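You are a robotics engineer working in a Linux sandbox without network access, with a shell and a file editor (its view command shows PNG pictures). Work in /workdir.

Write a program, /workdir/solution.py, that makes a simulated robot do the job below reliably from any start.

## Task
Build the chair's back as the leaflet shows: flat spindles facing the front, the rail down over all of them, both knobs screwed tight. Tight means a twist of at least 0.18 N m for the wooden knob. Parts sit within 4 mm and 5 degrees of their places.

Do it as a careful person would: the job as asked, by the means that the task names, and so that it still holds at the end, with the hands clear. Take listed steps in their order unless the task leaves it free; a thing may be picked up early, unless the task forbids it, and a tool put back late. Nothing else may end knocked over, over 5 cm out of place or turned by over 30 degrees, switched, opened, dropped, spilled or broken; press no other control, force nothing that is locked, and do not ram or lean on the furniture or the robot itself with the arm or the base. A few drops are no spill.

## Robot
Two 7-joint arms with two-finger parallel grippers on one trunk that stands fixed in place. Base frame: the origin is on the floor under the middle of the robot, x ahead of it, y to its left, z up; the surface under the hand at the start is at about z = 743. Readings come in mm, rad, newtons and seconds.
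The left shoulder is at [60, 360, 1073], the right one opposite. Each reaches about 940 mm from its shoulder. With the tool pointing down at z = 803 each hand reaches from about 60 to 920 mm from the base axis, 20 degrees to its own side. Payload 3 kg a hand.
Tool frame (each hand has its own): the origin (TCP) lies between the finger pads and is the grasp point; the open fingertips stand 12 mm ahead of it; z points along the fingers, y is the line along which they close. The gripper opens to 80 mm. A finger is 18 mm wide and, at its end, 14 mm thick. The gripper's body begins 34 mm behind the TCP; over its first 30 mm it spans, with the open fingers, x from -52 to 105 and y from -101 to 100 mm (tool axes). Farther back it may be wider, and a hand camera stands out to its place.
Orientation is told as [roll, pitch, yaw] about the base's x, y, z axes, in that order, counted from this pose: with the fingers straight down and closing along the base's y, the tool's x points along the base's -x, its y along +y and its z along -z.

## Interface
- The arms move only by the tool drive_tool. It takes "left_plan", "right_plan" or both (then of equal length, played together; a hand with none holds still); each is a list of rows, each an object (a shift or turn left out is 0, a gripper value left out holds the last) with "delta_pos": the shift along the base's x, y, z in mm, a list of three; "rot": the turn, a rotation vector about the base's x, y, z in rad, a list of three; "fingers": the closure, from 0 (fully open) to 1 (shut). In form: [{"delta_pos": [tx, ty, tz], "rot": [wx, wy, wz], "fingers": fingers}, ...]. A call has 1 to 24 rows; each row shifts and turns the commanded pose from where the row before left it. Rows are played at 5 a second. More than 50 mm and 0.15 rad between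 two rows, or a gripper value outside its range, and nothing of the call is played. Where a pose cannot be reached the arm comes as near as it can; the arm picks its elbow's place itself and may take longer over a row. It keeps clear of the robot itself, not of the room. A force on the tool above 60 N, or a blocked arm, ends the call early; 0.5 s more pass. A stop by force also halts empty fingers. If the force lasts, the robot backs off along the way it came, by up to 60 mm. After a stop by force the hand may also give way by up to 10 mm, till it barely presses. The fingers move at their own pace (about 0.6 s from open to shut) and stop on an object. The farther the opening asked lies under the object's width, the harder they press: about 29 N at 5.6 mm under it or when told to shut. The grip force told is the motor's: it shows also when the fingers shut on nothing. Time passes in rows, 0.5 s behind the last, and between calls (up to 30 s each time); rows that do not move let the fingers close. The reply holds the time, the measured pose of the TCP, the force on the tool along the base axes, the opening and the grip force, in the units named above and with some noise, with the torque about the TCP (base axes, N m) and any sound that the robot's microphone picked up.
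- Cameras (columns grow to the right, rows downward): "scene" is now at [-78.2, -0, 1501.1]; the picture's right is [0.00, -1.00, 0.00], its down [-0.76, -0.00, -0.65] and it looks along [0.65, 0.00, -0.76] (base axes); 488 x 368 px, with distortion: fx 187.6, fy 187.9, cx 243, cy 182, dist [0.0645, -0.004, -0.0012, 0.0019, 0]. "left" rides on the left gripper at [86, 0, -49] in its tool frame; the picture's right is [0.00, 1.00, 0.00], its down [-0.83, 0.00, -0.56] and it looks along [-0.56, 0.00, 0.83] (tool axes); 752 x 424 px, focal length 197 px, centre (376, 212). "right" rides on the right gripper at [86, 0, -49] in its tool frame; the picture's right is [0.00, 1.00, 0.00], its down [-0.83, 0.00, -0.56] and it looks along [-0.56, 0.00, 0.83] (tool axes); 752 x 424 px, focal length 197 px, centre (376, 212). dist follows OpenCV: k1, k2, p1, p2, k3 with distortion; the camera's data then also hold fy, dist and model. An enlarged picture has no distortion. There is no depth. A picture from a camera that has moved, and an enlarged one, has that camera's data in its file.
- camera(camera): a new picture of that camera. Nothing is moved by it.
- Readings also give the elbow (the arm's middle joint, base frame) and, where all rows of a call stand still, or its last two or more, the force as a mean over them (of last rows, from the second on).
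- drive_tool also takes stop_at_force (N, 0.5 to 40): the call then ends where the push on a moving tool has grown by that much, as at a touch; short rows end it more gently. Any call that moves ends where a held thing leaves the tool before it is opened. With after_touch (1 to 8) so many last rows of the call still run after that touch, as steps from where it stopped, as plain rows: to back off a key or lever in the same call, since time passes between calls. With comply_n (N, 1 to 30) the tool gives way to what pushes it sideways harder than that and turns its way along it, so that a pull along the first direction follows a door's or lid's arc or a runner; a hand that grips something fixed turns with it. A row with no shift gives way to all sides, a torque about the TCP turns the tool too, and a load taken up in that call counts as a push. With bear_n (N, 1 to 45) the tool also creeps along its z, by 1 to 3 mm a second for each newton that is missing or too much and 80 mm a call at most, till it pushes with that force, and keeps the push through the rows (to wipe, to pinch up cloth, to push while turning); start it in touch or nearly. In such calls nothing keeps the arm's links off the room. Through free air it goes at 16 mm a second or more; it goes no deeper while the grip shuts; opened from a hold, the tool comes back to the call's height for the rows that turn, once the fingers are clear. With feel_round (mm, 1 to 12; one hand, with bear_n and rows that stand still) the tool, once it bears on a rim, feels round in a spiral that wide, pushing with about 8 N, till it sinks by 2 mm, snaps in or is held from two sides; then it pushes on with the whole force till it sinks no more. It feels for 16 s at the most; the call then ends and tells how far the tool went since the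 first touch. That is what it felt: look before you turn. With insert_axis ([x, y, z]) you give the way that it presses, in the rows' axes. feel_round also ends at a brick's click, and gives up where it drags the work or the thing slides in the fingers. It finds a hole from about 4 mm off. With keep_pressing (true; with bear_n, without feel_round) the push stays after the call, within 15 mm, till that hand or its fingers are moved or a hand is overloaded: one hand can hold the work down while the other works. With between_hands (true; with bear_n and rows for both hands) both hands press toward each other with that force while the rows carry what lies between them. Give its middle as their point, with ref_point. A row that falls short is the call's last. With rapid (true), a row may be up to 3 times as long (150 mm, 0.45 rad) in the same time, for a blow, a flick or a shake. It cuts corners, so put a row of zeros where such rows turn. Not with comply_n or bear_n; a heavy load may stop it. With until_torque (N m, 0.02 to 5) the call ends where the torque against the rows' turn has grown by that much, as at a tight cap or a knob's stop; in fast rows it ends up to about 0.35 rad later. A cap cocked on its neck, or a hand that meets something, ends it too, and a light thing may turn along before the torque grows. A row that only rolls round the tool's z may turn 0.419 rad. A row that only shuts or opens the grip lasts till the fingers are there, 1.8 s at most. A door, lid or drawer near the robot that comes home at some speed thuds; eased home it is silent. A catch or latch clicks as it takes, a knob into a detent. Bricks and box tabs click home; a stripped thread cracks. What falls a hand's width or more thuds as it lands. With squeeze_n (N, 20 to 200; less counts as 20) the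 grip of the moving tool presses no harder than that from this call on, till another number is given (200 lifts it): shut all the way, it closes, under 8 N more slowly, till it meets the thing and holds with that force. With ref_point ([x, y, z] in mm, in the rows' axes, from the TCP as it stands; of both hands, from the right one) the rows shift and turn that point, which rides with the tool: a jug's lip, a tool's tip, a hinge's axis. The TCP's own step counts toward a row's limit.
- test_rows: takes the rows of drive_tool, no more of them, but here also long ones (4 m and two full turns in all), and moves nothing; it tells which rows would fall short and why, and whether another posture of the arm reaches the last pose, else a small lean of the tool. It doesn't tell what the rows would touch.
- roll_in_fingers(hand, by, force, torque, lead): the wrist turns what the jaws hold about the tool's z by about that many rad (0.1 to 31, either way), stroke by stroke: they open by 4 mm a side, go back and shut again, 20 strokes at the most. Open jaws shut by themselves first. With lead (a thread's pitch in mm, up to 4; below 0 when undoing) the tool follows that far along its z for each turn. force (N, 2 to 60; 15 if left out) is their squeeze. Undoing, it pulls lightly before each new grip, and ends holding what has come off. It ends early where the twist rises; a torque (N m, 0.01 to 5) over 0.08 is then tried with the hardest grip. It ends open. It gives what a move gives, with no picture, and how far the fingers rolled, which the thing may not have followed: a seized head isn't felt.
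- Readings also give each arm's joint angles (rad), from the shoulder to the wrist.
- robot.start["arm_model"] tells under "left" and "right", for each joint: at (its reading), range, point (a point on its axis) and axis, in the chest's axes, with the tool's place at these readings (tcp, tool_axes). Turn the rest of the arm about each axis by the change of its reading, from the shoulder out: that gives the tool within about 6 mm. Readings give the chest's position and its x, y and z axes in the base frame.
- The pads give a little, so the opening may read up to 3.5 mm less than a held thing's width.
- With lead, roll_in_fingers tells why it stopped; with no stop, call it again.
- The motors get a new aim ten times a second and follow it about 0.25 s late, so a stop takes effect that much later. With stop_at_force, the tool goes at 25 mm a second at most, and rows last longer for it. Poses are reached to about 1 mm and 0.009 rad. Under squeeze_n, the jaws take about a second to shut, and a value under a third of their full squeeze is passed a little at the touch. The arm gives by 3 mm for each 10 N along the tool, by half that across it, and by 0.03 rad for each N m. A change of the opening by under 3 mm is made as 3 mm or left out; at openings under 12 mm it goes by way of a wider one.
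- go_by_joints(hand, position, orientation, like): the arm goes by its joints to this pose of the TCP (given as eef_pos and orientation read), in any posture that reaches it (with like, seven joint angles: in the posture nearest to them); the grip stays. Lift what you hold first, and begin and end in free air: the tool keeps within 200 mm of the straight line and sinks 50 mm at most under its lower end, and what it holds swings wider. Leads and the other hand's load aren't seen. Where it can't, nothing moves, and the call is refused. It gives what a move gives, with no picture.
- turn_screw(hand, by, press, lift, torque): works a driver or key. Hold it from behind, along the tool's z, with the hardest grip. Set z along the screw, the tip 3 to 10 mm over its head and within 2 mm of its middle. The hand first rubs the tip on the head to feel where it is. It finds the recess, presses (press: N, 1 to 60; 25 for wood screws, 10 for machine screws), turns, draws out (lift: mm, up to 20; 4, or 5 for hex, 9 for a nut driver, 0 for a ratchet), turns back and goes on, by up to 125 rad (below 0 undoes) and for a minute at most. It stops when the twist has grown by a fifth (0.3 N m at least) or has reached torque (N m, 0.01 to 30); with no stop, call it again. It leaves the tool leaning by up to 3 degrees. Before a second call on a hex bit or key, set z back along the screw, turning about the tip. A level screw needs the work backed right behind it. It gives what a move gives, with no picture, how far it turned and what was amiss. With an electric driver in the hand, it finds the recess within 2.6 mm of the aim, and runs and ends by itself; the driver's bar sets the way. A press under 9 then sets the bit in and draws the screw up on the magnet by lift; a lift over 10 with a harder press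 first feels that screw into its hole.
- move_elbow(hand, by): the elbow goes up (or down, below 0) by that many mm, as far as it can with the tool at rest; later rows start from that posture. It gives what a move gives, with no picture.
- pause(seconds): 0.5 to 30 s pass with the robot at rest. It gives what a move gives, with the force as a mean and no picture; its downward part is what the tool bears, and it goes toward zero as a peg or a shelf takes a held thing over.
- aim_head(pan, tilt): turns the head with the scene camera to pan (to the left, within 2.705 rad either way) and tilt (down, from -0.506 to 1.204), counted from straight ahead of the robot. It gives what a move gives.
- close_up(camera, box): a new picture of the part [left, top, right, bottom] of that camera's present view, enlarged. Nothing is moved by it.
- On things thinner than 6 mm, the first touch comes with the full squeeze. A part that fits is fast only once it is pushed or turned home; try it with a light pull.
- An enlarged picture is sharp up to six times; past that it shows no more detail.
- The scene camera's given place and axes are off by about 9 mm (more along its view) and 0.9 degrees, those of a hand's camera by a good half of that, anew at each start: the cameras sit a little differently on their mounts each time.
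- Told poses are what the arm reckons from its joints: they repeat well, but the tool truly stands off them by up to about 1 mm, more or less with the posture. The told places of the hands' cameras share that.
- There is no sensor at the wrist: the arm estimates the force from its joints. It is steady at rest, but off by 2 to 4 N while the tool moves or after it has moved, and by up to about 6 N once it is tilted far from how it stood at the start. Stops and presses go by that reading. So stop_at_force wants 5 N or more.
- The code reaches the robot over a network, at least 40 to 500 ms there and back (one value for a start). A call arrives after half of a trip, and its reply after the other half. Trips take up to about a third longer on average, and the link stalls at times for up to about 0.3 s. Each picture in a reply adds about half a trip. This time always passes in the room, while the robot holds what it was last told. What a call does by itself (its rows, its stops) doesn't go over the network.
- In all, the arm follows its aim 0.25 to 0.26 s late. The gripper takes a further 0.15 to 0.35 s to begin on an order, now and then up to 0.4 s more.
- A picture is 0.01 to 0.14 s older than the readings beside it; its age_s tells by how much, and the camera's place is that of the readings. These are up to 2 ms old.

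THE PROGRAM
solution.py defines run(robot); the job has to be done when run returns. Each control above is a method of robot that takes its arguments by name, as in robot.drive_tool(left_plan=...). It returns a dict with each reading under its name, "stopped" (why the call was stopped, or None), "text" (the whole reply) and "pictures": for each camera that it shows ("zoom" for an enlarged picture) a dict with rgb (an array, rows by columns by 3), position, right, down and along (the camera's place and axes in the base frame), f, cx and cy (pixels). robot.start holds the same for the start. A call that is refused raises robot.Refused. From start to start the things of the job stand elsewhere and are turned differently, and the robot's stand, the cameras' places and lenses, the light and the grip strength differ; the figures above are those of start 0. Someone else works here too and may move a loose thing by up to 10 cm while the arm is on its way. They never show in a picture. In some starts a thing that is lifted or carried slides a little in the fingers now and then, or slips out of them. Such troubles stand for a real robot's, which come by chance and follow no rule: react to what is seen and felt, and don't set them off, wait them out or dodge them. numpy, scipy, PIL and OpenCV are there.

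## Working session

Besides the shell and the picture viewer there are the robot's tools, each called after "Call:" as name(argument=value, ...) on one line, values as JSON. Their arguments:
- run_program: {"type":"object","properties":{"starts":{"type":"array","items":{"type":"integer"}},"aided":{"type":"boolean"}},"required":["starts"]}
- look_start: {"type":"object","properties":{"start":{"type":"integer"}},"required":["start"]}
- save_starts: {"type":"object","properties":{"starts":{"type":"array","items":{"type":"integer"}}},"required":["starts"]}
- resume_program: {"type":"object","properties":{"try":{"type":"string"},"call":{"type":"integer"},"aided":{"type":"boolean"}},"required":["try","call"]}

Start 0 reads:
clock: 0.0
left_eef_pos: [636.8, 192.2, 1064.9]
left_orientation: [0.0, 0.0, 0.002]
left_wrist_force: [0.0, 0.0, 0.0]
left_torque: [0.0, 0.0, 0.0]
left_opening: 80.0
left_finger_force: 0.0
left_joint angles: [0.199, 0.164, 0.091, 1.874, -0.017, 1.103, 0.295]
left_elbow: [189.1, 327.1, 1371.1]
right_eef_pos: [626.9, -234.7, 1091.1]
right_orientation: [0.0, 0.0, 0.002]
right_wrist_force: [0.0, 0.0, 0.0]
right_torque: [0.0, 0.0, 0.0]
right_opening: 80.0
right_finger_force: 0.1
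right_joint angles: [0.136, 0.084, 0.084, 1.911, -0.007, 1.147, 0.222]
right_elbow: [167.0, -337.9, 1380.9]
chest position: [-0.0, 0.0, 1073.1]
chest axes: [[1.0, 0.0005, 0.0], [-0.0005, 1.0, 0.0], [0.0, 0.0, 1.0]]
head pan, tilt: [0.0, 0.864]
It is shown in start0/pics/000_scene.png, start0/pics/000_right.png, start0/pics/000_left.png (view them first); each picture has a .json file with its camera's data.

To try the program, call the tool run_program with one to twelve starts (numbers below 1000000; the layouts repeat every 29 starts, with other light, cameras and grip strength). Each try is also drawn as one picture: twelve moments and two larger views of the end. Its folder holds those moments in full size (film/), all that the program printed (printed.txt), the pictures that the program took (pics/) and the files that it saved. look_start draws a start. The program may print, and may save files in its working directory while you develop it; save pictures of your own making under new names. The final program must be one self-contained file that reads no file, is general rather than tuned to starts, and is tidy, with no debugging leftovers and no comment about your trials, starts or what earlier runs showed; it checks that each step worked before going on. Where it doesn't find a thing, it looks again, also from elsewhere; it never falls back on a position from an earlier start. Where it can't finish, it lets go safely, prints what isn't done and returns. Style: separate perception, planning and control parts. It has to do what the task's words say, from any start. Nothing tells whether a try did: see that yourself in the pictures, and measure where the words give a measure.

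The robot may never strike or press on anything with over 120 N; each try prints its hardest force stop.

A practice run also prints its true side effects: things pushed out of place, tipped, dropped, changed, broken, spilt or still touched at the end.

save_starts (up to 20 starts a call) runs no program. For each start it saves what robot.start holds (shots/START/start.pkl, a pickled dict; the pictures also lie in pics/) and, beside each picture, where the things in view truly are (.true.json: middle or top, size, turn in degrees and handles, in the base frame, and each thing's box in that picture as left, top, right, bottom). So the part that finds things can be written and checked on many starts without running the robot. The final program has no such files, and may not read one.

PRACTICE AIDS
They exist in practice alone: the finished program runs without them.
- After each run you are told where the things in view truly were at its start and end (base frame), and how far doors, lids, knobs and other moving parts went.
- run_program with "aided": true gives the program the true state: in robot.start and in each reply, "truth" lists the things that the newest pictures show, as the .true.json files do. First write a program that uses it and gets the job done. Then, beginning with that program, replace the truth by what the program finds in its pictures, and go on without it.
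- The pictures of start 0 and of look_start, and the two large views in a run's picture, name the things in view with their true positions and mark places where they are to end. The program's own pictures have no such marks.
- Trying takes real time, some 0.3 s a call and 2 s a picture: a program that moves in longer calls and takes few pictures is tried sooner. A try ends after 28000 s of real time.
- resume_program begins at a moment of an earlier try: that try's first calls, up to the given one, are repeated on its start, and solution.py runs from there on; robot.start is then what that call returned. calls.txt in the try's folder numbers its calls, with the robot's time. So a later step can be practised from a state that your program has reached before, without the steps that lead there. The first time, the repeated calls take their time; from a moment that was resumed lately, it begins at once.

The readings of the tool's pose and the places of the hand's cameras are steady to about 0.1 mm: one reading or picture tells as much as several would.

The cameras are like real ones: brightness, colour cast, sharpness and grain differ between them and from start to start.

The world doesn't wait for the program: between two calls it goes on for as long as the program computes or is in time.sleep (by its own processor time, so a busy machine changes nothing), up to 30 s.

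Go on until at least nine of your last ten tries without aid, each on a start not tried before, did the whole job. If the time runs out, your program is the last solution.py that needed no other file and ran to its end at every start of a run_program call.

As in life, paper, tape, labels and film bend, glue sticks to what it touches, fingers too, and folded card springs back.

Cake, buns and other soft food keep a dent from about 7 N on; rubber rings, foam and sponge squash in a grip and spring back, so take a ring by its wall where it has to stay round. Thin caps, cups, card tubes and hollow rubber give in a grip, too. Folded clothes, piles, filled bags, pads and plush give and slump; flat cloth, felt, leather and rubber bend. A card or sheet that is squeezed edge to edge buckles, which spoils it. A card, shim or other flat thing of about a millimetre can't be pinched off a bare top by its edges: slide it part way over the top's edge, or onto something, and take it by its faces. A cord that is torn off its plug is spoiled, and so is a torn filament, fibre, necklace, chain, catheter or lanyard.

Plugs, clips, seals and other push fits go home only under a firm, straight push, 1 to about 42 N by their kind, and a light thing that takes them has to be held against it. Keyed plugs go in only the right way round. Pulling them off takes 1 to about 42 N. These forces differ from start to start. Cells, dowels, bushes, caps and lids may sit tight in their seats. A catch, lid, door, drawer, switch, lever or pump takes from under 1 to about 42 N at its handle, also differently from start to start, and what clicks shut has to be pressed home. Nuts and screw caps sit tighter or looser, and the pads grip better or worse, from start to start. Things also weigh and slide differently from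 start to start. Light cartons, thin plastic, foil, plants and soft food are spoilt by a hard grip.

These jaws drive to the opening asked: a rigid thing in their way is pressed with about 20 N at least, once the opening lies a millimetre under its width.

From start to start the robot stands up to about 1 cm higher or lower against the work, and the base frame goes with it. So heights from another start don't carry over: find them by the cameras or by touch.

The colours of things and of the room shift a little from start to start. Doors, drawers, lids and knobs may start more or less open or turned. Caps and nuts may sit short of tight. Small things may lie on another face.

```bash
cd /workdir && ls -laR . | head -50 && cat start0/pics/*.json && nproc && free -g && python3 -c "import cv2, scipy, numpy; print(cv2.__version__, scipy.__version__, numpy.__version__)"
```

```text
.:
total 16
drwxr-xr-x  4 agent agent 4096 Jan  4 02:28 .
drwxr-xr-x 22 root  root  4096 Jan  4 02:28 ..
drwxr-xr-x  2 agent agent 4096 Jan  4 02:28 pics
drwxr-xr-x  3 agent agent 4096 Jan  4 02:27 start0

./pics:
total 8
drwxr-xr-x 2 agent agent 4096 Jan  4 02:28 .
drwxr-xr-x 4 agent agent 4096 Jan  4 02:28 ..

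./start0:
total 12
drwxr-xr-x 3 agent agent 4096 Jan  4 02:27 .
drwxr-xr-x 4 agent agent 4096 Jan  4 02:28 ..
drwxr-xr-x 2 agent agent 4096 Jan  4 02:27 pics

./start0/pics:
total 1268
drwxr-xr-x 2 agent agent   4096 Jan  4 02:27 .
drwxr-xr-x 3 agent agent   4096 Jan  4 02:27 ..
-rw-r--r-- 1 agent agent    193 Jan  1  1970 000_left.json
-rw-r--r-- 1 agent agent 470848 Jan  1  1970 000_left.png
-rw-r--r-- 1 agent agent    194 Jan  1  1970 000_right.json
-rw-r--r-- 1 agent agent 508013 Jan  1  1970 000_right.png
-rw-r--r-- 1 agent agent    270 Jan  1  1970 000_scene.json
-rw-r--r-- 1 agent agent 292050 Jan  1  1970 000_scene.png
{"position": [551.4, 192.7, 1113.6], "right": [-0.0011, 1.0, 0.0002], "down": [0.8273, 0.0008, 0.5617], "along": [0.5617, 0.0008, -0.8273], "f": 197.4, "cx": 376.0, "cy": 212.0, "age_s": 0.028}{"position": [541.0, -235.7, 1139.9], "right": [-0.0008, 1.0, 0.0004], "down": [0.8279, 0.0004, 0.5608], "along": [0.5608, 0.0007, -0.8279], "f": 197.4, "cx": 376.0, "cy": 212.0, "age_s": 0.032}{"position": [-78.2, -0.0, 1501.1], "right": [0.0005, -1.0, 0.0], "down": [-0.7606, -0.0004, -0.6493], "along": [0.6493, 0.0003, -0.7606], "f": 187.6, "cx": 243.0, "cy": 182.0, "fy": 187.9, "dist": [0.0645, -0.004, -0.0012, 0.0019, 0], "model": "radial", "age_s": 0.045}2
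               total        used        free      shared  buff/cache   available
Mem:               3           0           3           0           0           3
Swap:              0           0           0
4.12.0 1.16.1 2.3.5
```

View /workdir/start0/pics/000_scene.png

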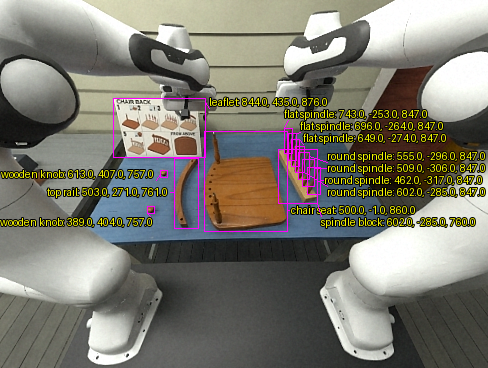

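View /workdir/start0/pics/000_right.png

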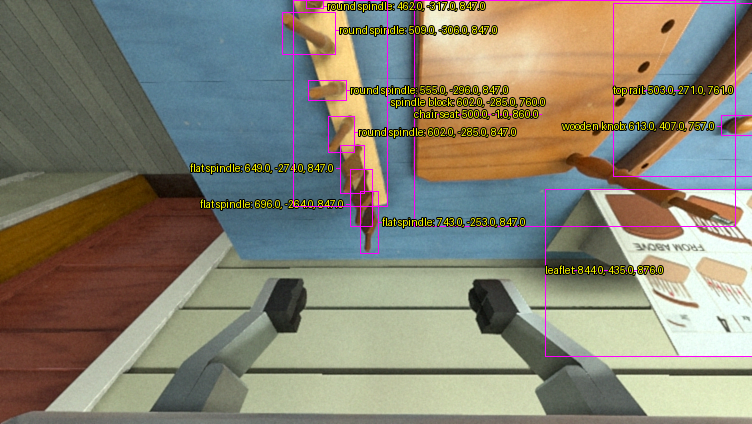

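View /workdir/start0/pics/000_left.png

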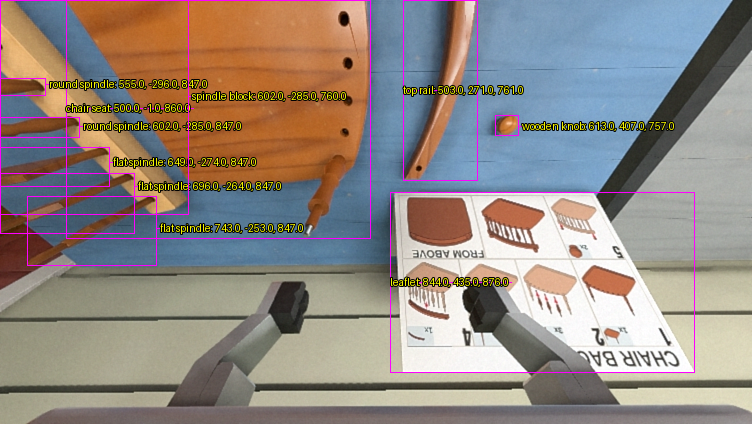

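Call:
save_starts(starts=[0,1,2,3,4,5,6,7,8,9,10,11,12,13,14,15,16,17,18,19])

```text
shots/0: start.pkl, pics/000_scene.true.json, pics/000_right.true.json, pics/000_left.true.json
shots/1: start.pkl, pics/000_scene.true.json, pics/000_right.true.json, pics/000_left.true.json
shots/2: start.pkl, pics/000_scene.true.json, pics/000_right.true.json, pics/000_left.true.json
shots/3: start.pkl, pics/000_scene.true.json, pics/000_right.true.json, pics/000_left.true.json
shots/4: start.pkl, pics/000_scene.true.json, pics/000_right.true.json, pics/000_left.true.json
shots/5: start.pkl, pics/000_scene.true.json, pics/000_right.true.json, pics/000_left.true.json
shots/6: start.pkl, pics/000_scene.true.json, pics/000_right.true.json, pics/000_left.true.json
shots/7: start.pkl, pics/000_scene.true.json, pics/000_right.true.json, pics/000_left.true.json
shots/8: start.pkl, pics/000_scene.true.json, pics/000_right.true.json, pics/000_left.true.json
shots/9: start.pkl, pics/000_scene.true.json, pics/000_right.true.json, pics/000_left.true.json
shots/10: start.pkl, pics/000_scene.true.json, pics/000_right.true.json, pics/000_left.true.json
shots/11: start.pkl, pics/000_scene.true.json, pics/000_right.true.json, pics/000_left.true.json
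shots/12: start.pkl, pics/000_scene.true.json, pics/000_right.true.json, pics/000_left.true.json
shots/13: start.pkl, pics/000_scene.true.json, pics/000_right.true.json, pics/000_left.true.json
shots/14: start.pkl, pics/000_scene.true.json, pics/000_right.true.json, pics/000_left.true.json
shots/15: start.pkl, pics/000_scene.true.json, pics/000_right.true.json, pics/000_left.true.json
shots/16: start.pkl, pics/000_scene.true.json, pics/000_right.true.json, pics/000_left.true.json
shots/17: start.pkl, pics/000_scene.true.json, pics/000_right.true.json, pics/000_left.true.json
shots/18: start.pkl, pics/000_scene.true.json, pics/000_right.true.json, pics/000_left.true.json
shots/19: start.pkl, pics/000_scene.true.json, pics/000_right.true.json, pics/000_left.true.json
```

Call:
save_starts(starts=[20,21,22,23,24,25,26,27,28])

```text
shots/20: start.pkl, pics/000_scene.true.json, pics/000_right.true.json, pics/000_left.true.json
shots/21: start.pkl, pics/000_scene.true.json, pics/000_right.true.json, pics/000_left.true.json
shots/22: start.pkl, pics/000_scene.true.json, pics/000_right.true.json, pics/000_left.true.json
shots/23: start.pkl, pics/000_scene.true.json, pics/000_right.true.json, pics/000_left.true.json
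shots/24: start.pkl, pics/000_scene.true.json, pics/000_right.true.json, pics/000_left.true.json
shots/25: start.pkl, pics/000_scene.true.json, pics/000_right.true.json, pics/000_left.true.json
shots/26: start.pkl, pics/000_scene.true.json, pics/000_right.true.json, pics/000_left.true.json
shots/27: start.pkl, pics/000_scene.true.json, pics/000_right.true.json, pics/000_left.true.json
shots/28: start.pkl, pics/000_scene.true.json, pics/000_right.true.json, pics/000_left.true.json
```

```bash
cd /workdir && ls shots/0 shots/0/pics && cat shots/0/pics/000_scene.true.json && python3 -c "
import pickle
s=pickle.load(open('shots/0/start.pkl','rb'))
for k,v in s.items():
    if k!='pictures': print(k, repr(v))
for k,v in s['pictures'].items():
    print(k,{a:(b if a!='rgb' else b.shape) for a,b in v.items()})
"; pip list 2>/dev/null; which gcc g++ cc
```

```text
shots/0:
pics
start.pkl

shots/0/pics:
000_left.json
000_left.png
000_left.true.json
000_right.json
000_right.png
000_right.true.json
000_scene.json
000_scene.png
000_scene.true.json
{"time_s": 0.0, "things": [{"name": "chair seat", "centre": [500.0, -1.0, 860.0], "size": [424.0, 359.0, 233.0], "yaw": 5.0, "tilt": 0, "foot_top_z": [743.0, 976.0], "box": [204, 131, 287, 231]}, {"name": "round spindle", "centre": [462.0, -317.0, 847.0], "size": [19.0, 19.0, 189.0], "yaw": -77.0, "tilt": 0, "foot_top_z": [753.0, 942.0], "box": [307, 167, 320, 194]}, {"name": "flat spindle", "centre": [649.0, -274.0, 847.0], "size": [32.0, 12.0, 189.0], "yaw": -101.0, "tilt": 0, "foot_top_z": [753.0, 942.0], "box": [291, 139, 299, 166]}, {"name": "round spindle", "centre": [509.0, -306.0, 847.0], "size": [19.0, 19.0, 189.0], "yaw": -77.0, "tilt": 0, "foot_top_z": [753.0, 942.0], "box": [302, 159, 314, 186]}, {"name": "flat spindle", "centre":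 [696.0, -264.0, 847.0], "size": [32.0, 12.0, 189.0], "yaw": -77.0, "tilt": 0, "foot_top_z": [753.0, 942.0], "box": [288, 133, 296, 160]}, {"name": "round spindle", "centre": [555.0, -296.0, 847.0], "size": [19.0, 19.0, 189.0], "yaw": -77.0, "tilt": 0, "foot_top_z": [753.0, 942.0], "box": [298, 152, 309, 179]}, {"name": "flat spindle", "centre": [743.0, -253.0, 847.0], "size": [32.0, 12.0, 189.0], "yaw": -53.0, "tilt": 0, "foot_top_z": [753.0, 942.0], "box": [284, 128, 292, 153]}, {"name": "round spindle", "centre": [602.0, -285.0, 847.0], "size": [19.0, 19.0, 189.0], "yaw": -77.0, "tilt": 0, "foot_top_z": [753.0, 942.0], "box": [295, 146, 304, 172]}, {"name": "top rail", "centre": [503.0, 271.0, 761.0], "size": [400.0, 80.0, 36.0], "yaw": 2.0, "tilt": 0, "foot_top_z": [743.0, 779.0], "box": [174, 158, 198, 228]}, {"name": "wooden knob", "centre": [389.0, 404.0, 757.0], "size": [31.0, 31.0, 28.0], "yaw": 12.0, "tilt": 0, "foot_top_z": [743.0, 771.0], "box": [147, 206, 154, 213]}, {"name": "wooden knob", "centre": [613.0, 407.0, 757.0], "size": [31.0, 31.0, 28.0], "yaw": -67.0, "tilt": 0, "foot_top_z": [743.0, 771.0], "box": [160, 170, 167, 177]}, {"name": "spindle block", "centre": [602.0, -285.0, 760.0], "size": [350.0, 60.0, 35.0], "yaw": 13.0, "tilt": 0, "foot_top_z": [743.0, 778.0], "box": [278, 149, 317, 203]}, {"name": "leaflet", "centre": [844.0, 435.0, 876.0], "size": [420.0, 193.0, 265.0], "yaw": -90.0, "tilt": 0, "foot_top_z": [743.0, 1008.0], "box": [113, 98, 205, 157]}]}stopped None
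text 'clock: 0.0\nleft_eef_pos: [636.8, 192.2, 1064.9]\nleft_orientation: [0.0, 0.0, 0.002]\nleft_wrist_force: [0.0, 0.0, 0.0]\nleft_torque: [0.0, 0.0, 0.0]\nleft_opening: 80.0\nleft_finger_force: 0.0\nleft_joint angles: [0.199, 0.164, 0.091, 1.874, -0.017, 1.103, 0.295]\nleft_elbow: [189.1, 327.1, 1371.1]\nright_eef_pos: [626.9, -234.7, 1091.1]\nright_orientation: [0.0, 0.0, 0.002]\nright_wrist_force: [0.0, 0.0, 0.0]\nright_torque: [0.0, 0.0, 0.0]\nright_opening: 80.0\nright_finger_force: 0.1\nright_joint angles: [0.136, 0.084, 0.084, 1.911, -0.007, 1.147, 0.222]\nright_elbow: [167.0, -337.9, 1380.9]\nchest position: [-0.0, 0.0, 1073.1]\nchest axes: [[1.0, 0.0005, 0.0], [-0.0005, 1.0, 0.0], [0.0, 0.0, 1.0]]\nhead pan, tilt: [0.0, 0.864]'
clock 0.0
left_eef_pos [636.8, 192.2, 1064.9]
left_orientation [0.0, 0.0, 0.002]
left_wrist_force [0.0, 0.0, 0.0]
left_torque [0.0, 0.0, 0.0]
left_opening 80.0
left_finger_force 0.0
left_joint angles [0.199, 0.164, 0.091, 1.874, -0.017, 1.103, 0.295]
left_elbow [189.1, 327.1, 1371.1]
right_eef_pos [626.9, -234.7, 1091.1]
right_orientation [0.0, 0.0, 0.002]
right_wrist_force [0.0, 0.0, 0.0]
right_torque [0.0, 0.0, 0.0]
right_opening 80.0
right_finger_force 0.1
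right_joint angles [0.136, 0.084, 0.084, 1.911, -0.007, 1.147, 0.222]
right_elbow [167.0, -337.9, 1380.9]
chest position [-0.0, 0.0, 1073.1]
chest axes [[1.0, 0.0005, 0.0], [-0.0005, 1.0, 0.0], [0.0, 0.0, 1.0]]
head pan, tilt [0.0, 0.864]
arm_model {'left': {'at': [0.19844, 0.16458, 0.09023, 1.87483, -0.01676, 1.10287, 0.29583], 'range': [[-2.86234, 2.86234], [-1.72788, 1.72788], [-2.86234, 2.86234], [0.10472, 3.03687], [-2.86234, 2.86234], [-0.57596, 3.12414], [-3.64774, 2.07694]], 'point': [[60.0, 360.0, 0.0], [60.0, 360.0, 0.0], [110.8, 349.8, 311.7], [188.8, 326.5, 298.3], [552.7, 217.4, 198.7], [552.7, 217.4, 198.7], [636.9, 191.9, 91.7]], 'axis': [[0.0, 0.0, -1.0], [0.1971, 0.9804, 0.0], [-0.1606, 0.0323, -0.9865], [0.2834, 0.9589, -0.0147], [-0.854, 0.2593, 0.451], [0.2906, 0.9568, 0.0002], [-0.0002, -0.0001, 1.0]], 'slides': [False, False, False, False, False, False, False], 'tcp': [636.9, 191.9, -8.3], 'tool_axes': [[-1.0, -0.0009, -0.0002], [-0.0009, 1.0, 0.0001], [0.0002, 0.0001, -1.0]]}, 'right': {'at': [0.13579, 0.0843, 0.08395, 1.91114, -0.00768, 1.14703, 0.22183], 'range': [[-2.86234, 2.86234], [-1.72788, 1.72788], [-2.86234, 2.86234], [0.10472, 3.03687], [-2.86234, 2.86234], [-0.57596, 3.12414], [-3.64774, 2.07694]], 'point': [[60.0, -360.0, 0.0], [60.0, -360.0, 0.0], [86.4, -356.4, 314.9], [166.6, -338.5, 308.0], [541.2, -254.4, 225.0], [541.2, -254.4, 225.0], [627.0, -235.0, 118.0]], 'axis': [[0.0, 0.0, 1.0], [-0.1353, 0.9908, 0.0], [0.0835, 0.0114, 0.9964], [-0.2176, 0.976, 0.0071], [0.8888, 0.2011, -0.4117], [-0.2206, 0.9754, 0.0001], [-0.0005, 0.0, -1.0]], 'slides': [False, False, False, False, False, False, False], 'tcp': [626.9, -235.0, 18.0], 'tool_axes': [[-1.0, -0.0007, 0.0005], [-0.0007, 1.0, 0.0], [-0.0005, 0.0, -1.0]]}}
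scene {'position': array([ -78.2,   -0. , 1501.1]), 'right': array([ 5.e-04, -1.e+00,  0.e+00]), 'down': array([-7.606e-01, -4.000e-04, -6.493e-01]), 'along': array([ 6.493e-01,  3.000e-04, -7.606e-01]), 'f': 187.6, 'cx': 243.0, 'cy': 182.0, 'fy': 187.9, 'dist': array([ 0.0645, -0.004 , -0.0012,  0.0019,  0.    ]), 'model': 'radial', 'age_s': 0.045, 'rgb': (368, 488, 3)}
right {'position': array([ 541. , -235.7, 1139.9]), 'right': array([-8.e-04,  1.e+00,  4.e-04]), 'down': array([8.279e-01, 4.000e-04, 5.608e-01]), 'along': array([ 5.608e-01,  7.000e-04, -8.279e-01]), 'f': 197.4, 'cx': 376.0, 'cy': 212.0, 'age_s': 0.032, 'rgb': (424, 752, 3)}
left {'position': array([ 551.4,  192.7, 1113.6]), 'right': array([-1.1e-03,  1.0e+00,  2.0e-04]), 'down': array([8.273e-01, 8.000e-04, 5.617e-01]), 'along': array([ 5.617e-01,  8.000e-04, -8.273e-01]), 'f': 197.4, 'cx': 376.0, 'cy': 212.0, 'age_s': 0.028, 'rgb': (424, 752, 3)}which: no gcc in (/usr/local/sbin:/usr/local/bin:/usr/sbin:/usr/bin:/sbin:/bin)
which: no g++ in (/usr/local/sbin:/usr/local/bin:/usr/sbin:/usr/bin:/sbin:/bin)
which: no cc in (/usr/local/sbin:/usr/local/bin:/usr/sbin:/usr/bin:/sbin:/bin)
```

```bash
cd /workdir && mkdir -p dev view && cat > dev/mont.py <<'E'
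import pickle, numpy as np, cv2
ims=[]
for i in range(29):
    s=pickle.load(open(f'shots/{i}/start.pkl','rb'))
    im=s['pictures']['scene']['rgb'][80:260,90:400]
    im=cv2.resize(im,None,fx=2,fy=2,interpolation=cv2.INTER_CUBIC)
    cv2.putText(im,str(i),(5,25),0,0.9,(255,255,0),2)
    ims.append(im)
while len(ims)%9: ims.append(ims[0]*0)
for k in range(len(ims)//9):
    a=ims[k*9:k*9+9]
    cv2.imwrite(f'view/m{k}.png',np.vstack([np.hstack(a[r*3:r*3+3]) for r in range(3)])[...,::-1])
E
python3 dev/mont.py
```

```text
(no output)
```

View /workdir/view/m0.png

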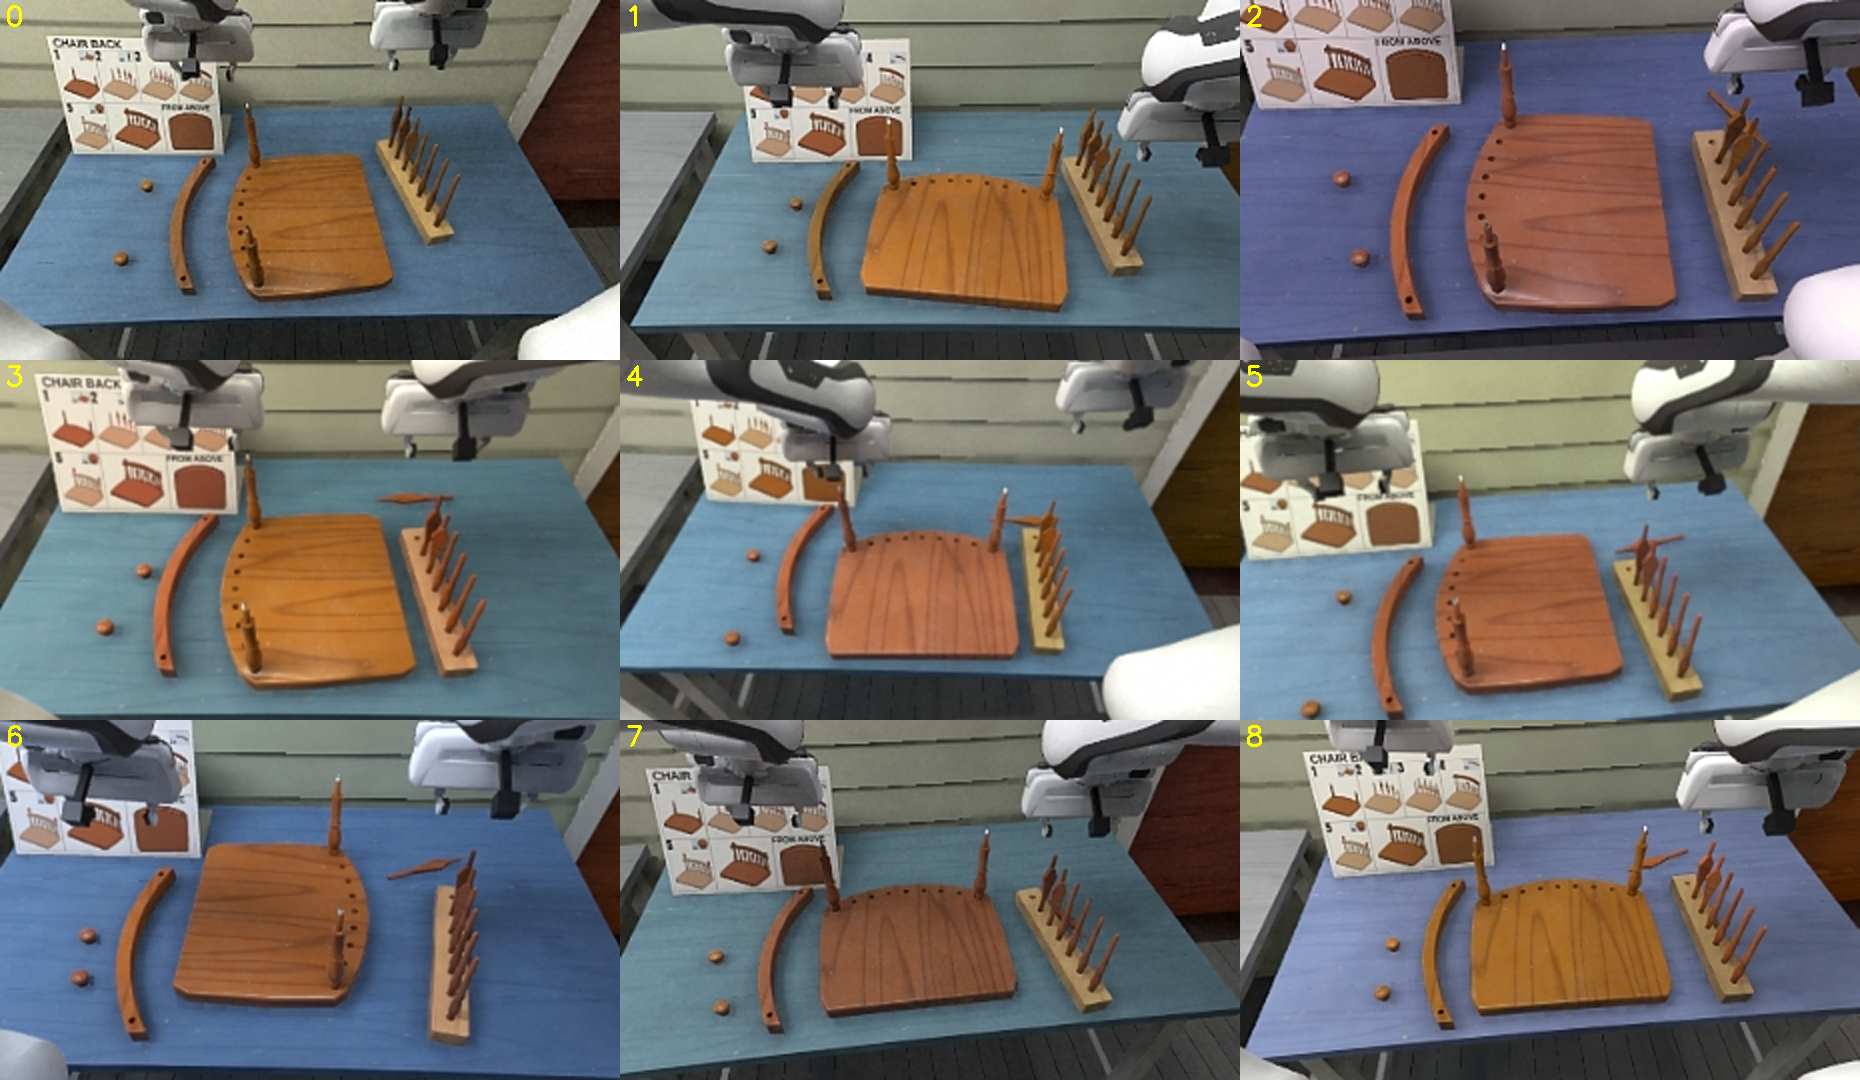

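```bash
cd /workdir && cat > dev/lay.py <<'E'
import json
for i in range(29):
    t=json.load(open(f'shots/{i}/pics/000_scene.true.json'))['things']
    d={}
    for x in t: d.setdefault(x['name'],[]).append(x)
    f=lambda x:"(%d,%d,%d)"%(x['centre'][0],x['centre'][1],x['yaw'])
    print(i,'z',d['chair seat'][0]['foot_top_z'][0],'seat',f(d['chair seat'][0]),'rail',[f(x) for x in d.get('top rail',[])],'kn',*[f(x) for x in d.get('wooden knob',[])],'blk',f(d['spindle block'][0]),'leaf',f(d['leaflet'][0]),len(d['round spindle']),len(d['flat spindle']))
sz={}
for i in range(29):
    t=json.load(open(f'shots/{i}/pics/000_scene.true.json'))['things']
    for x in t: sz.setdefault(x['name'],{}).setdefault((tuple(x['size']),x['tilt']),set()).add(i)
for k,v in sz.items(): print(k,v)
E
python3 dev/lay.py
```

```text
0 z 743.0 seat (500,-1,5) rail ['(503,271,2)'] kn (389,404,12) (613,407,-67) blk (602,-285,13) leaf (844,435,-90) 4 3Traceback (most recent call last):
  File "/workdir/dev/lay.py", line 7, in <module>
    print(i,'z',d['chair seat'][0]['foot_top_z'][0],'seat',f(d['chair seat'][0]),'rail',[f(x) for x in d.get('top rail',[])],'kn',*[f(x) for x in d.get('wooden knob',[])],'blk',f(d['spindle block'][0]),'leaf',f(d['leaflet'][0]),len(d['round spindle']),len(d['flat spindle']))
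                                                                                                                                                                                                                   ~^^^^^^^^^^^
KeyError: 'leaflet'
```

```bash
cd /workdir && cat > dev/lay.py <<'E'
import json
def things(i):
    out=[]
    for c in ('scene','left','right'):
        for x in json.load(open(f'/workdir/shots/{i}/pics/000_{c}.true.json'))['things']:
            if not any(o['name']==x['name'] and o['centre']==x['centre'] for o in out): out.append(x)
    return out
if __name__=='__main__':
  for i in range(29):
    t=things(i)
    d={}
    for x in t: d.setdefault(x['name'],[]).append(x)
    f=lambda x:"(%d,%d,%d)"%(x['centre'][0],x['centre'][1],x['yaw'])
    print(i,'z',d['chair seat'][0]['foot_top_z'][0],'seat',f(d['chair seat'][0]),'rail',*[f(x) for x in d.get('top rail',[])],'kn',*[f(x) for x in d.get('wooden knob',[])],'blk',f(d['spindle block'][0]),'leaf',*[f(x) for x in d.get('leaflet',[])],len(d['round spindle']),len(d['flat spindle']),'lying',[(x['name'][0],f(x)) for x in t if 'spindle' in x['name'] and x['tilt']>20], [x['yaw'] for x in d['flat spindle'] if x['tilt']<20])
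  sz={}
  for i in range(29):
    for x in things(i): sz.setdefault(x['name'],{}).setdefault((tuple(x['size']),x['tilt']),set()).add(i)
  for k,v in sz.items(): print(k,{a:len(b) for a,b in v.items()})
E
python3 dev/lay.py
```

```text
0 z 743.0 seat (500,-1,5) rail (503,271,2) kn (389,404,12) (613,407,-67) blk (602,-285,13) leaf (844,435,-90) 4 3 lying [] [-101.0, -77.0, -53.0]
1 z 743.0 seat (617,-65,-95) rail (643,241,-1) kn (569,361,-80) (702,333,-90) blk (690,-368,7) leaf 4 3 lying [] [-107.0, -83.0, -59.0]
2 z 732.0 seat (425,-68,-4) rail (418,201,-3) kn (331,290,40) (504,350,-85) blk (396,-366,-1) leaf (801,345,-90) 4 3 lying [('f', '(625,-449,-64)')] [-115.0, -91.0]
3 z 743.0 seat (476,17,6) rail (479,282,-2) kn (372,407,14) (514,372,-88) blk (475,-238,7) leaf (800,414,-88) 4 3 lying [('f', '(785,-240,-177)')] [-107.0, -83.0]
4 z 737.0 seat (467,-48,-94) rail (567,248,-8) kn (360,364,165) (595,371,-106) blk (459,-328,-9) leaf (898,328,-96) 4 3 lying [('f', '(694,-346,-5)')] [-123.0, -99.0]
5 z 744.0 seat (620,-131,-7) rail (609,130,-7) kn (458,273,139) (727,241,-161) blk (508,-381,-2) leaf 4 3 lying [('f', '(755,-482,-174)')] [-116.0, -92.0]
6 z 748.0 seat (573,116,-176) rail (469,370,10) kn (383,459,6) (481,485,-84) blk (500,-218,-6) leaf 4 3 lying [('f', '(761,-190,27)')] [-120.0, -96.0]
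7 z 735.0 seat (602,31,-83) rail (566,323,2) kn (419,410,124) (552,466,-98) blk (592,-300,14) leaf (877,446,-85) 4 3 lying [('f', '(708,-332,118)')] [-100.0, -76.0]
8 z 742.0 seat (537,-31,-85) rail (512,242,4) kn (392,347,-81) (520,358,-52) blk (552,-354,6) leaf (877,374,-83) 4 3 lying [('f', '(818,-294,-155)')] [-108.0, -84.0]Traceback (most recent call last):
  File "/workdir/dev/lay.py", line 14, in <module>
    print(i,'z',d['chair seat'][0]['foot_top_z'][0],'seat',f(d['chair seat'][0]),'rail',*[f(x) for x in d.get('top rail',[])],'kn',*[f(x) for x in d.get('wooden knob',[])],'blk',f(d['spindle block'][0]),'leaf',*[f(x) for x in d.get('leaflet',[])],len(d['round spindle']),len(d['flat spindle']),'lying',[(x['name'][0],f(x)) for x in t if 'spindle' in x['name'] and x['tilt']>20], [x['yaw'] for x in d['flat spindle'] if x['tilt']<20])
                                                                                                                                                                                    ~^^^^^^^^^^^^^^^^^
KeyError: 'spindle block'
```

View /workdir/view/m1.png

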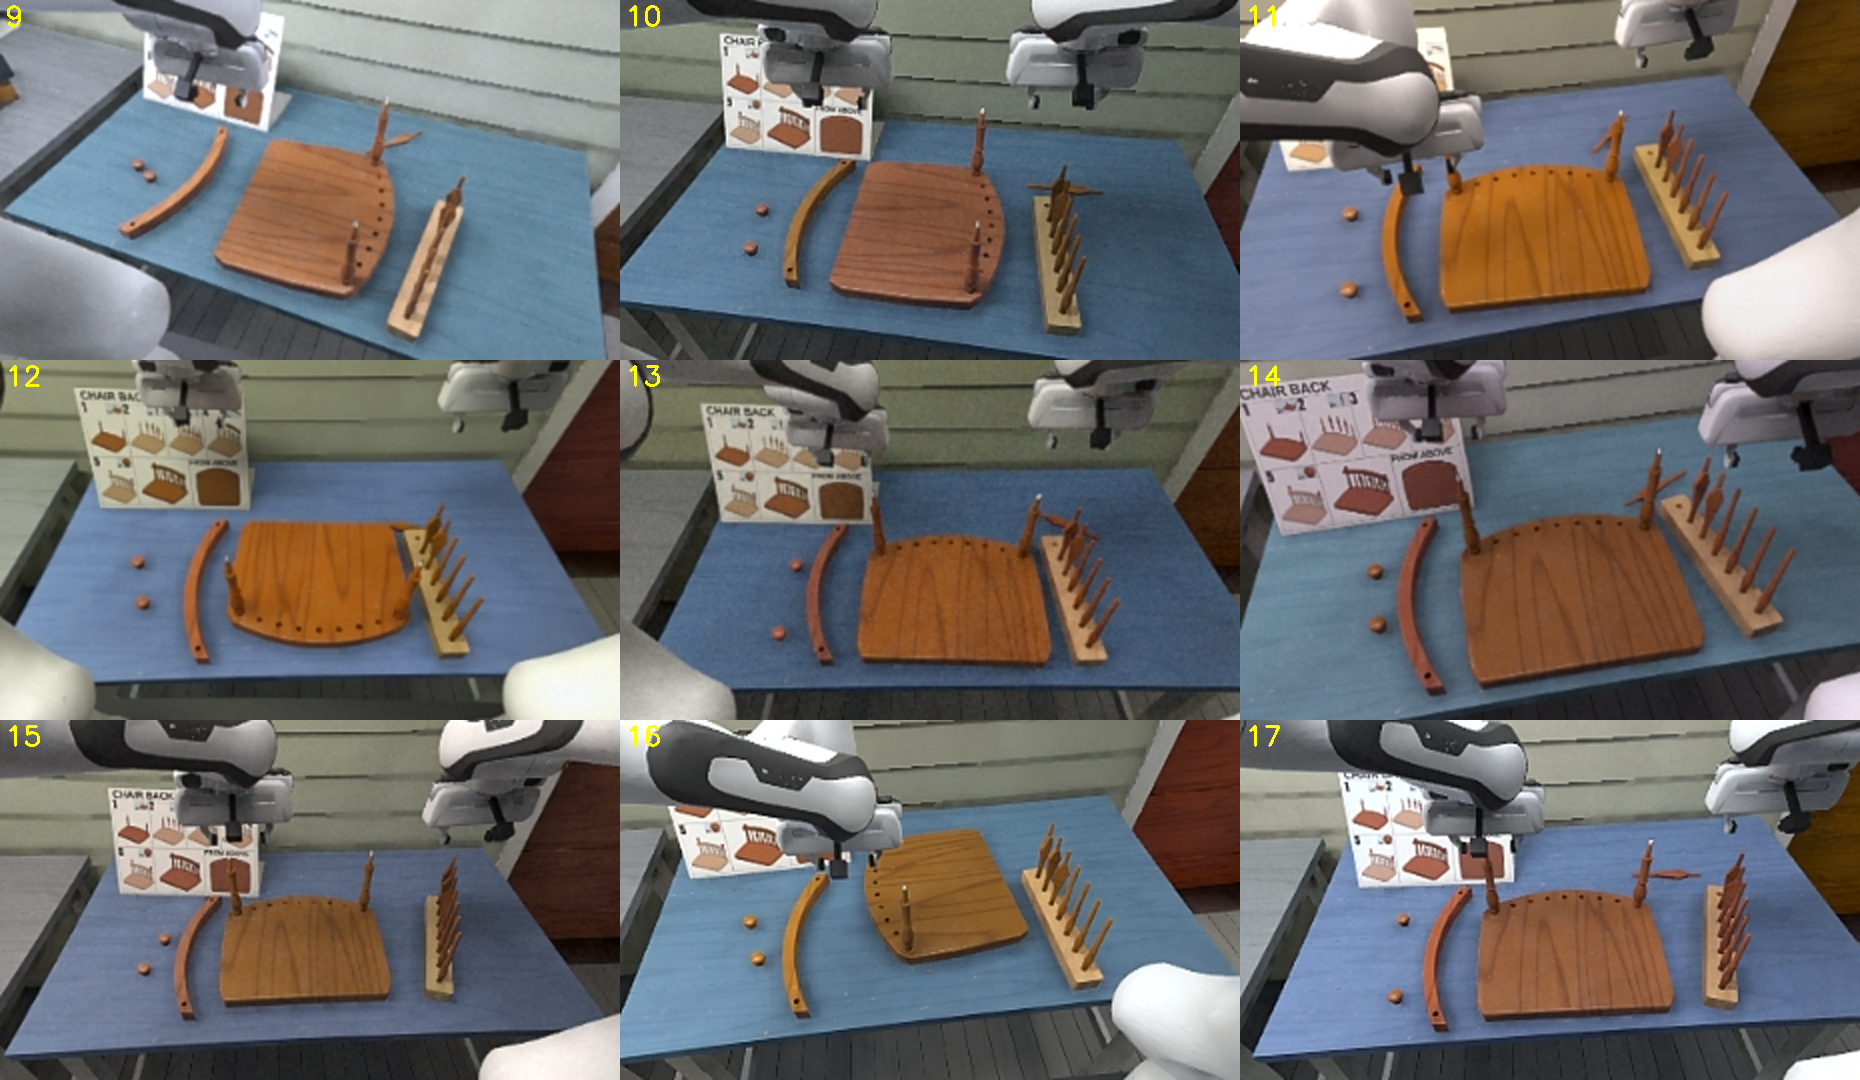

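```bash
cd /workdir && sed -i "s/f(d\['spindle block'\]\[0\])/*[f(x) for x in d.get('spindle block',[])]/" dev/lay.py && python3 dev/lay.py; cat shots/9/pics/000_scene.true.json
```

```text
0 z 743.0 seat (500,-1,5) rail (503,271,2) kn (389,404,12) (613,407,-67) blk (602,-285,13) leaf (844,435,-90) 4 3 lying [] [-101.0, -77.0, -53.0]
1 z 743.0 seat (617,-65,-95) rail (643,241,-1) kn (569,361,-80) (702,333,-90) blk (690,-368,7) leaf 4 3 lying [] [-107.0, -83.0, -59.0]
2 z 732.0 seat (425,-68,-4) rail (418,201,-3) kn (331,290,40) (504,350,-85) blk (396,-366,-1) leaf (801,345,-90) 4 3 lying [('f', '(625,-449,-64)')] [-115.0, -91.0]
3 z 743.0 seat (476,17,6) rail (479,282,-2) kn (372,407,14) (514,372,-88) blk (475,-238,7) leaf (800,414,-88) 4 3 lying [('f', '(785,-240,-177)')] [-107.0, -83.0]
4 z 737.0 seat (467,-48,-94) rail (567,248,-8) kn (360,364,165) (595,371,-106) blk (459,-328,-9) leaf (898,328,-96) 4 3 lying [('f', '(694,-346,-5)')] [-123.0, -99.0]
5 z 744.0 seat (620,-131,-7) rail (609,130,-7) kn (458,273,139) (727,241,-161) blk (508,-381,-2) leaf 4 3 lying [('f', '(755,-482,-174)')] [-116.0, -92.0]
6 z 748.0 seat (573,116,-176) rail (469,370,10) kn (383,459,6) (481,485,-84) blk (500,-218,-6) leaf 4 3 lying [('f', '(761,-190,27)')] [-120.0, -96.0]
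7 z 735.0 seat (602,31,-83) rail (566,323,2) kn (419,410,124) (552,466,-98) blk (592,-300,14) leaf (877,446,-85) 4 3 lying [('f', '(708,-332,118)')] [-100.0, -76.0]
8 z 742.0 seat (537,-31,-85) rail (512,242,4) kn (392,347,-81) (520,358,-52) blk (552,-354,6) leaf (877,374,-83) 4 3 lying [('f', '(818,-294,-155)')] [-108.0, -84.0]
9 z 734.0 seat (527,176,-179) rail (528,511,170) kn (542,660,-93) (514,611,-96) blk leaf 4 3 lying [('f', '(838,31,44)')] [-125.0, -101.0]
10 z 749.0 seat (606,68,178) rail (622,336,-6) kn (510,453,150) (630,470,-89) blk (532,-213,-1) leaf 4 3 lying [('f', '(770,-276,-5)')] [-115.0, -91.0]
11 z 739.0 seat (484,-150,-98) rail (532,137,-3) kn (427,243,29) (625,249,-63) blk (484,-460,-3) leaf 4 3 lying [('f', '(758,-418,41)')] [-117.0, -93.0]
12 z 741.0 seat (448,-39,90) rail (430,237,2) kn (374,369,-90) (491,413,-25) blk (427,-311,4) leaf (793,367,-89) 4 3 lying [('f', '(634,-304,170)')] [-110.0, -86.0]
13 z 731.0 seat (485,-6,-87) rail (480,296,7) kn (347,367,-101) (541,387,-104) blk (504,-280,6) leaf (799,439,-86) 4 3 lying [('f', '(754,-315,149)')] [-108.0, -84.0]
14 z 746.0 seat (477,-70,-84) rail (473,221,6) kn (420,294,-60) (550,321,-98) blk (518,-356,14) leaf (802,349,-83) 4 3 lying [('f', '(754,-296,-148)')] [-100.0, -76.0]
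15 z 745.0 seat (604,-90,-93) rail (613,191,-6) kn (564,310,-69) (663,275,61) blk (570,-448,-20) leaf 4 3 lying [] [-134.0, -110.0, -86.0]
16 z 737.0 seat (659,-115,8) rail (534,209,-3) kn (486,306,-105) (598,341,-75) blk leaf 4 3 lying [] [-110.0, -86.0, -62.0]
17 z 735.0 seat (542,-56,-88) rail (537,235,-1) kn (417,322,-168) (642,355,-61) blk (550,-402,-16) leaf (878,297,-88) 4 3 lying [('f', '(803,-338,-2)')] [-130.0, -106.0]
18 z 747.0 seat (459,-136,-87) rail (502,170,8) kn (431,286,103) (566,299,-125) blk (467,-429,13) leaf (834,231,-86) 4 3 lying [('f', '(807,-288,-178)')] [-101.0, -77.0]
19 z 748.0 seat (754,-23,176) rail (572,253,-4) kn (529,431,100) (653,374,-82) blk (510,-273,-8) leaf (931,383,-96) 4 3 lying [] [-122.0, -98.0, -74.0]
20 z 739.0 seat (482,-108,-5) rail (475,211,-2) kn (383,301,-71) (594,304,-110) blk (454,-422,0) leaf (824,297,-100) 4 3 lying [] [-114.0, -90.0, -66.0]
21 z 744.0 seat (557,-15,169) rail (494,297,3) kn (363,424,-91) (480,415,-126) blk (521,-318,14) leaf (873,406,-93) 4 3 lying [] [-100.0, -76.0, -52.0]
22 z 744.0 seat (543,-8,0) rail (521,245,6) kn (343,333,150) (416,352,-80) blk (543,-371,19) leaf (850,388,-85) 4 3 lying [('f', '(837,-210,0)')] [-95.0, -71.0]
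23 z 747.0 seat (534,-135,93) rail (592,157,-2) kn (409,260,-115) (613,240,-87) blk (520,-444,-4) leaf (918,233,-89) 4 3 lying [('f', '(855,-315,23)')] [-118.0, -94.0]
24 z 737.0 seat (623,-184,176) rail (462,119,-10) kn (450,262,-119) (639,263,-120) blk (382,-420,-9) leaf 4 3 lying [('f', '(577,-510,56)')] [-123.0, -99.0]
25 z 743.0 seat (500,-17,-176) rail (535,297,-6) kn (435,419,-116) (605,427,-27) blk (515,-309,0) leaf 4 3 lying [] [-114.0, -90.0, -66.0]
26 z 738.0 seat (597,-72,174) rail (573,224,-13) kn (439,375,-177) (496,333,-68) blk (472,-316,2) leaf 4 3 lying [('f', '(711,-391,91)')] [-112.0, -88.0]
27 z 742.0 seat (606,-138,179) rail (533,174,-2) kn (416,284,78) (617,293,57) blk (527,-410,-6) leaf 4 3 lying [] [-120.0, -96.0, -72.0]
28 z 747.0 seat (531,71,-86) rail (486,341,6) kn (312,436,-36) (486,457,-74) blk (525,-291,-13) leaf 4 3 lying [('f', '(735,-263,174)')] [-127.0, -103.0]
chair seat {((424.0, 359.0, 233.0), 0): 29}
round spindle {((19.0, 19.0, 189.0), 0): 29}
flat spindle {((32.0, 12.0, 189.0), 0): 29, ((32.0, 12.0, 189.0), 90): 19, ((32.0, 12.0, 189.0), 85): 1}
top rail {((400.0, 80.0, 36.0), 0): 29}
wooden knob {((31.0, 31.0, 28.0), 0): 29}
spindle block {((350.0, 60.0, 35.0), 0): 27}
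leaflet {((420.0, 193.0, 265.0), 0): 16}
{"time_s": 0.0, "things": [{"name": "chair seat", "centre": [527.0, 176.0, 850.0], "size": [424.0, 359.0, 233.0], "yaw": -179.0, "tilt": 0, "foot_top_z": [734.0, 967.0], "box": [196, 129, 287, 230]}, {"name": "round spindle", "centre": [310.0, -63.0, 838.0], "size": [19.0, 19.0, 189.0], "yaw": -101.0, "tilt": 0, "foot_top_z": [743.0, 932.0], "box": [292, 215, 305, 240]}, {"name": "flat spindle", "centre": [498.0, -101.0, 838.0], "size": [32.0, 12.0, 189.0], "yaw": -125.0, "tilt": 0, "foot_top_z": [743.0, 932.0], "box": [307, 176, 320, 199]}, {"name": "round spindle", "centre": [357.0, -73.0, 838.0], "size": [19.0, 19.0, 189.0], "yaw": -101.0, "tilt": 0, "foot_top_z": [743.0, 932.0], "box": [296, 204, 309, 227]}, {"name": "flat spindle", "centre": [545.0, -110.0, 838.0], "size": [32.0, 12.0, 189.0], "yaw": -101.0, "tilt": 0, "foot_top_z": [743.0, 932.0], "box": [312, 167, 323, 184]}, {"name": "round spindle", "centre": [404.0, -82.0, 838.0], "size": [19.0, 19.0, 189.0], "yaw": -101.0, "tilt": 0, "foot_top_z": [743.0, 932.0], "box": [300, 194, 312, 217]}, {"name": "flat spindle", "centre": [838.0, 31.0, 739.0], "size": [32.0, 12.0, 189.0], "yaw": 44.0, "tilt": 90, "foot_top_z": [733.0, 746.0], "box": [273, 145, 301, 157]}, {"name": "round spindle", "centre": [451.0, -91.0, 838.0], "size": [19.0, 19.0, 189.0], "yaw": -101.0, "tilt": 0, "foot_top_z": [743.0, 932.0], "box": [304, 184, 316, 207]}, {"name": "top rail", "centre": [528.0, 511.0, 751.0], "size": [400.0, 80.0, 36.0], "yaw": 170.0, "tilt": 0, "foot_top_z": [733.0, 769.0], "box": [148, 143, 204, 200]}, {"name": "wooden knob", "centre": [542.0, 660.0, 747.0], "size": [31.0, 31.0, 28.0], "yaw": -93.0, "tilt": 0, "foot_top_z": [733.0, 761.0], "box": [156, 159, 163, 166]}, {"name":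 "wooden knob", "centre": [514.0, 611.0, 747.0], "size": [31.0, 31.0, 28.0], "yaw": -96.0, "tilt": 0, "foot_top_z": [733.0, 761.0], "box": [161, 165, 168, 172]}]}
```

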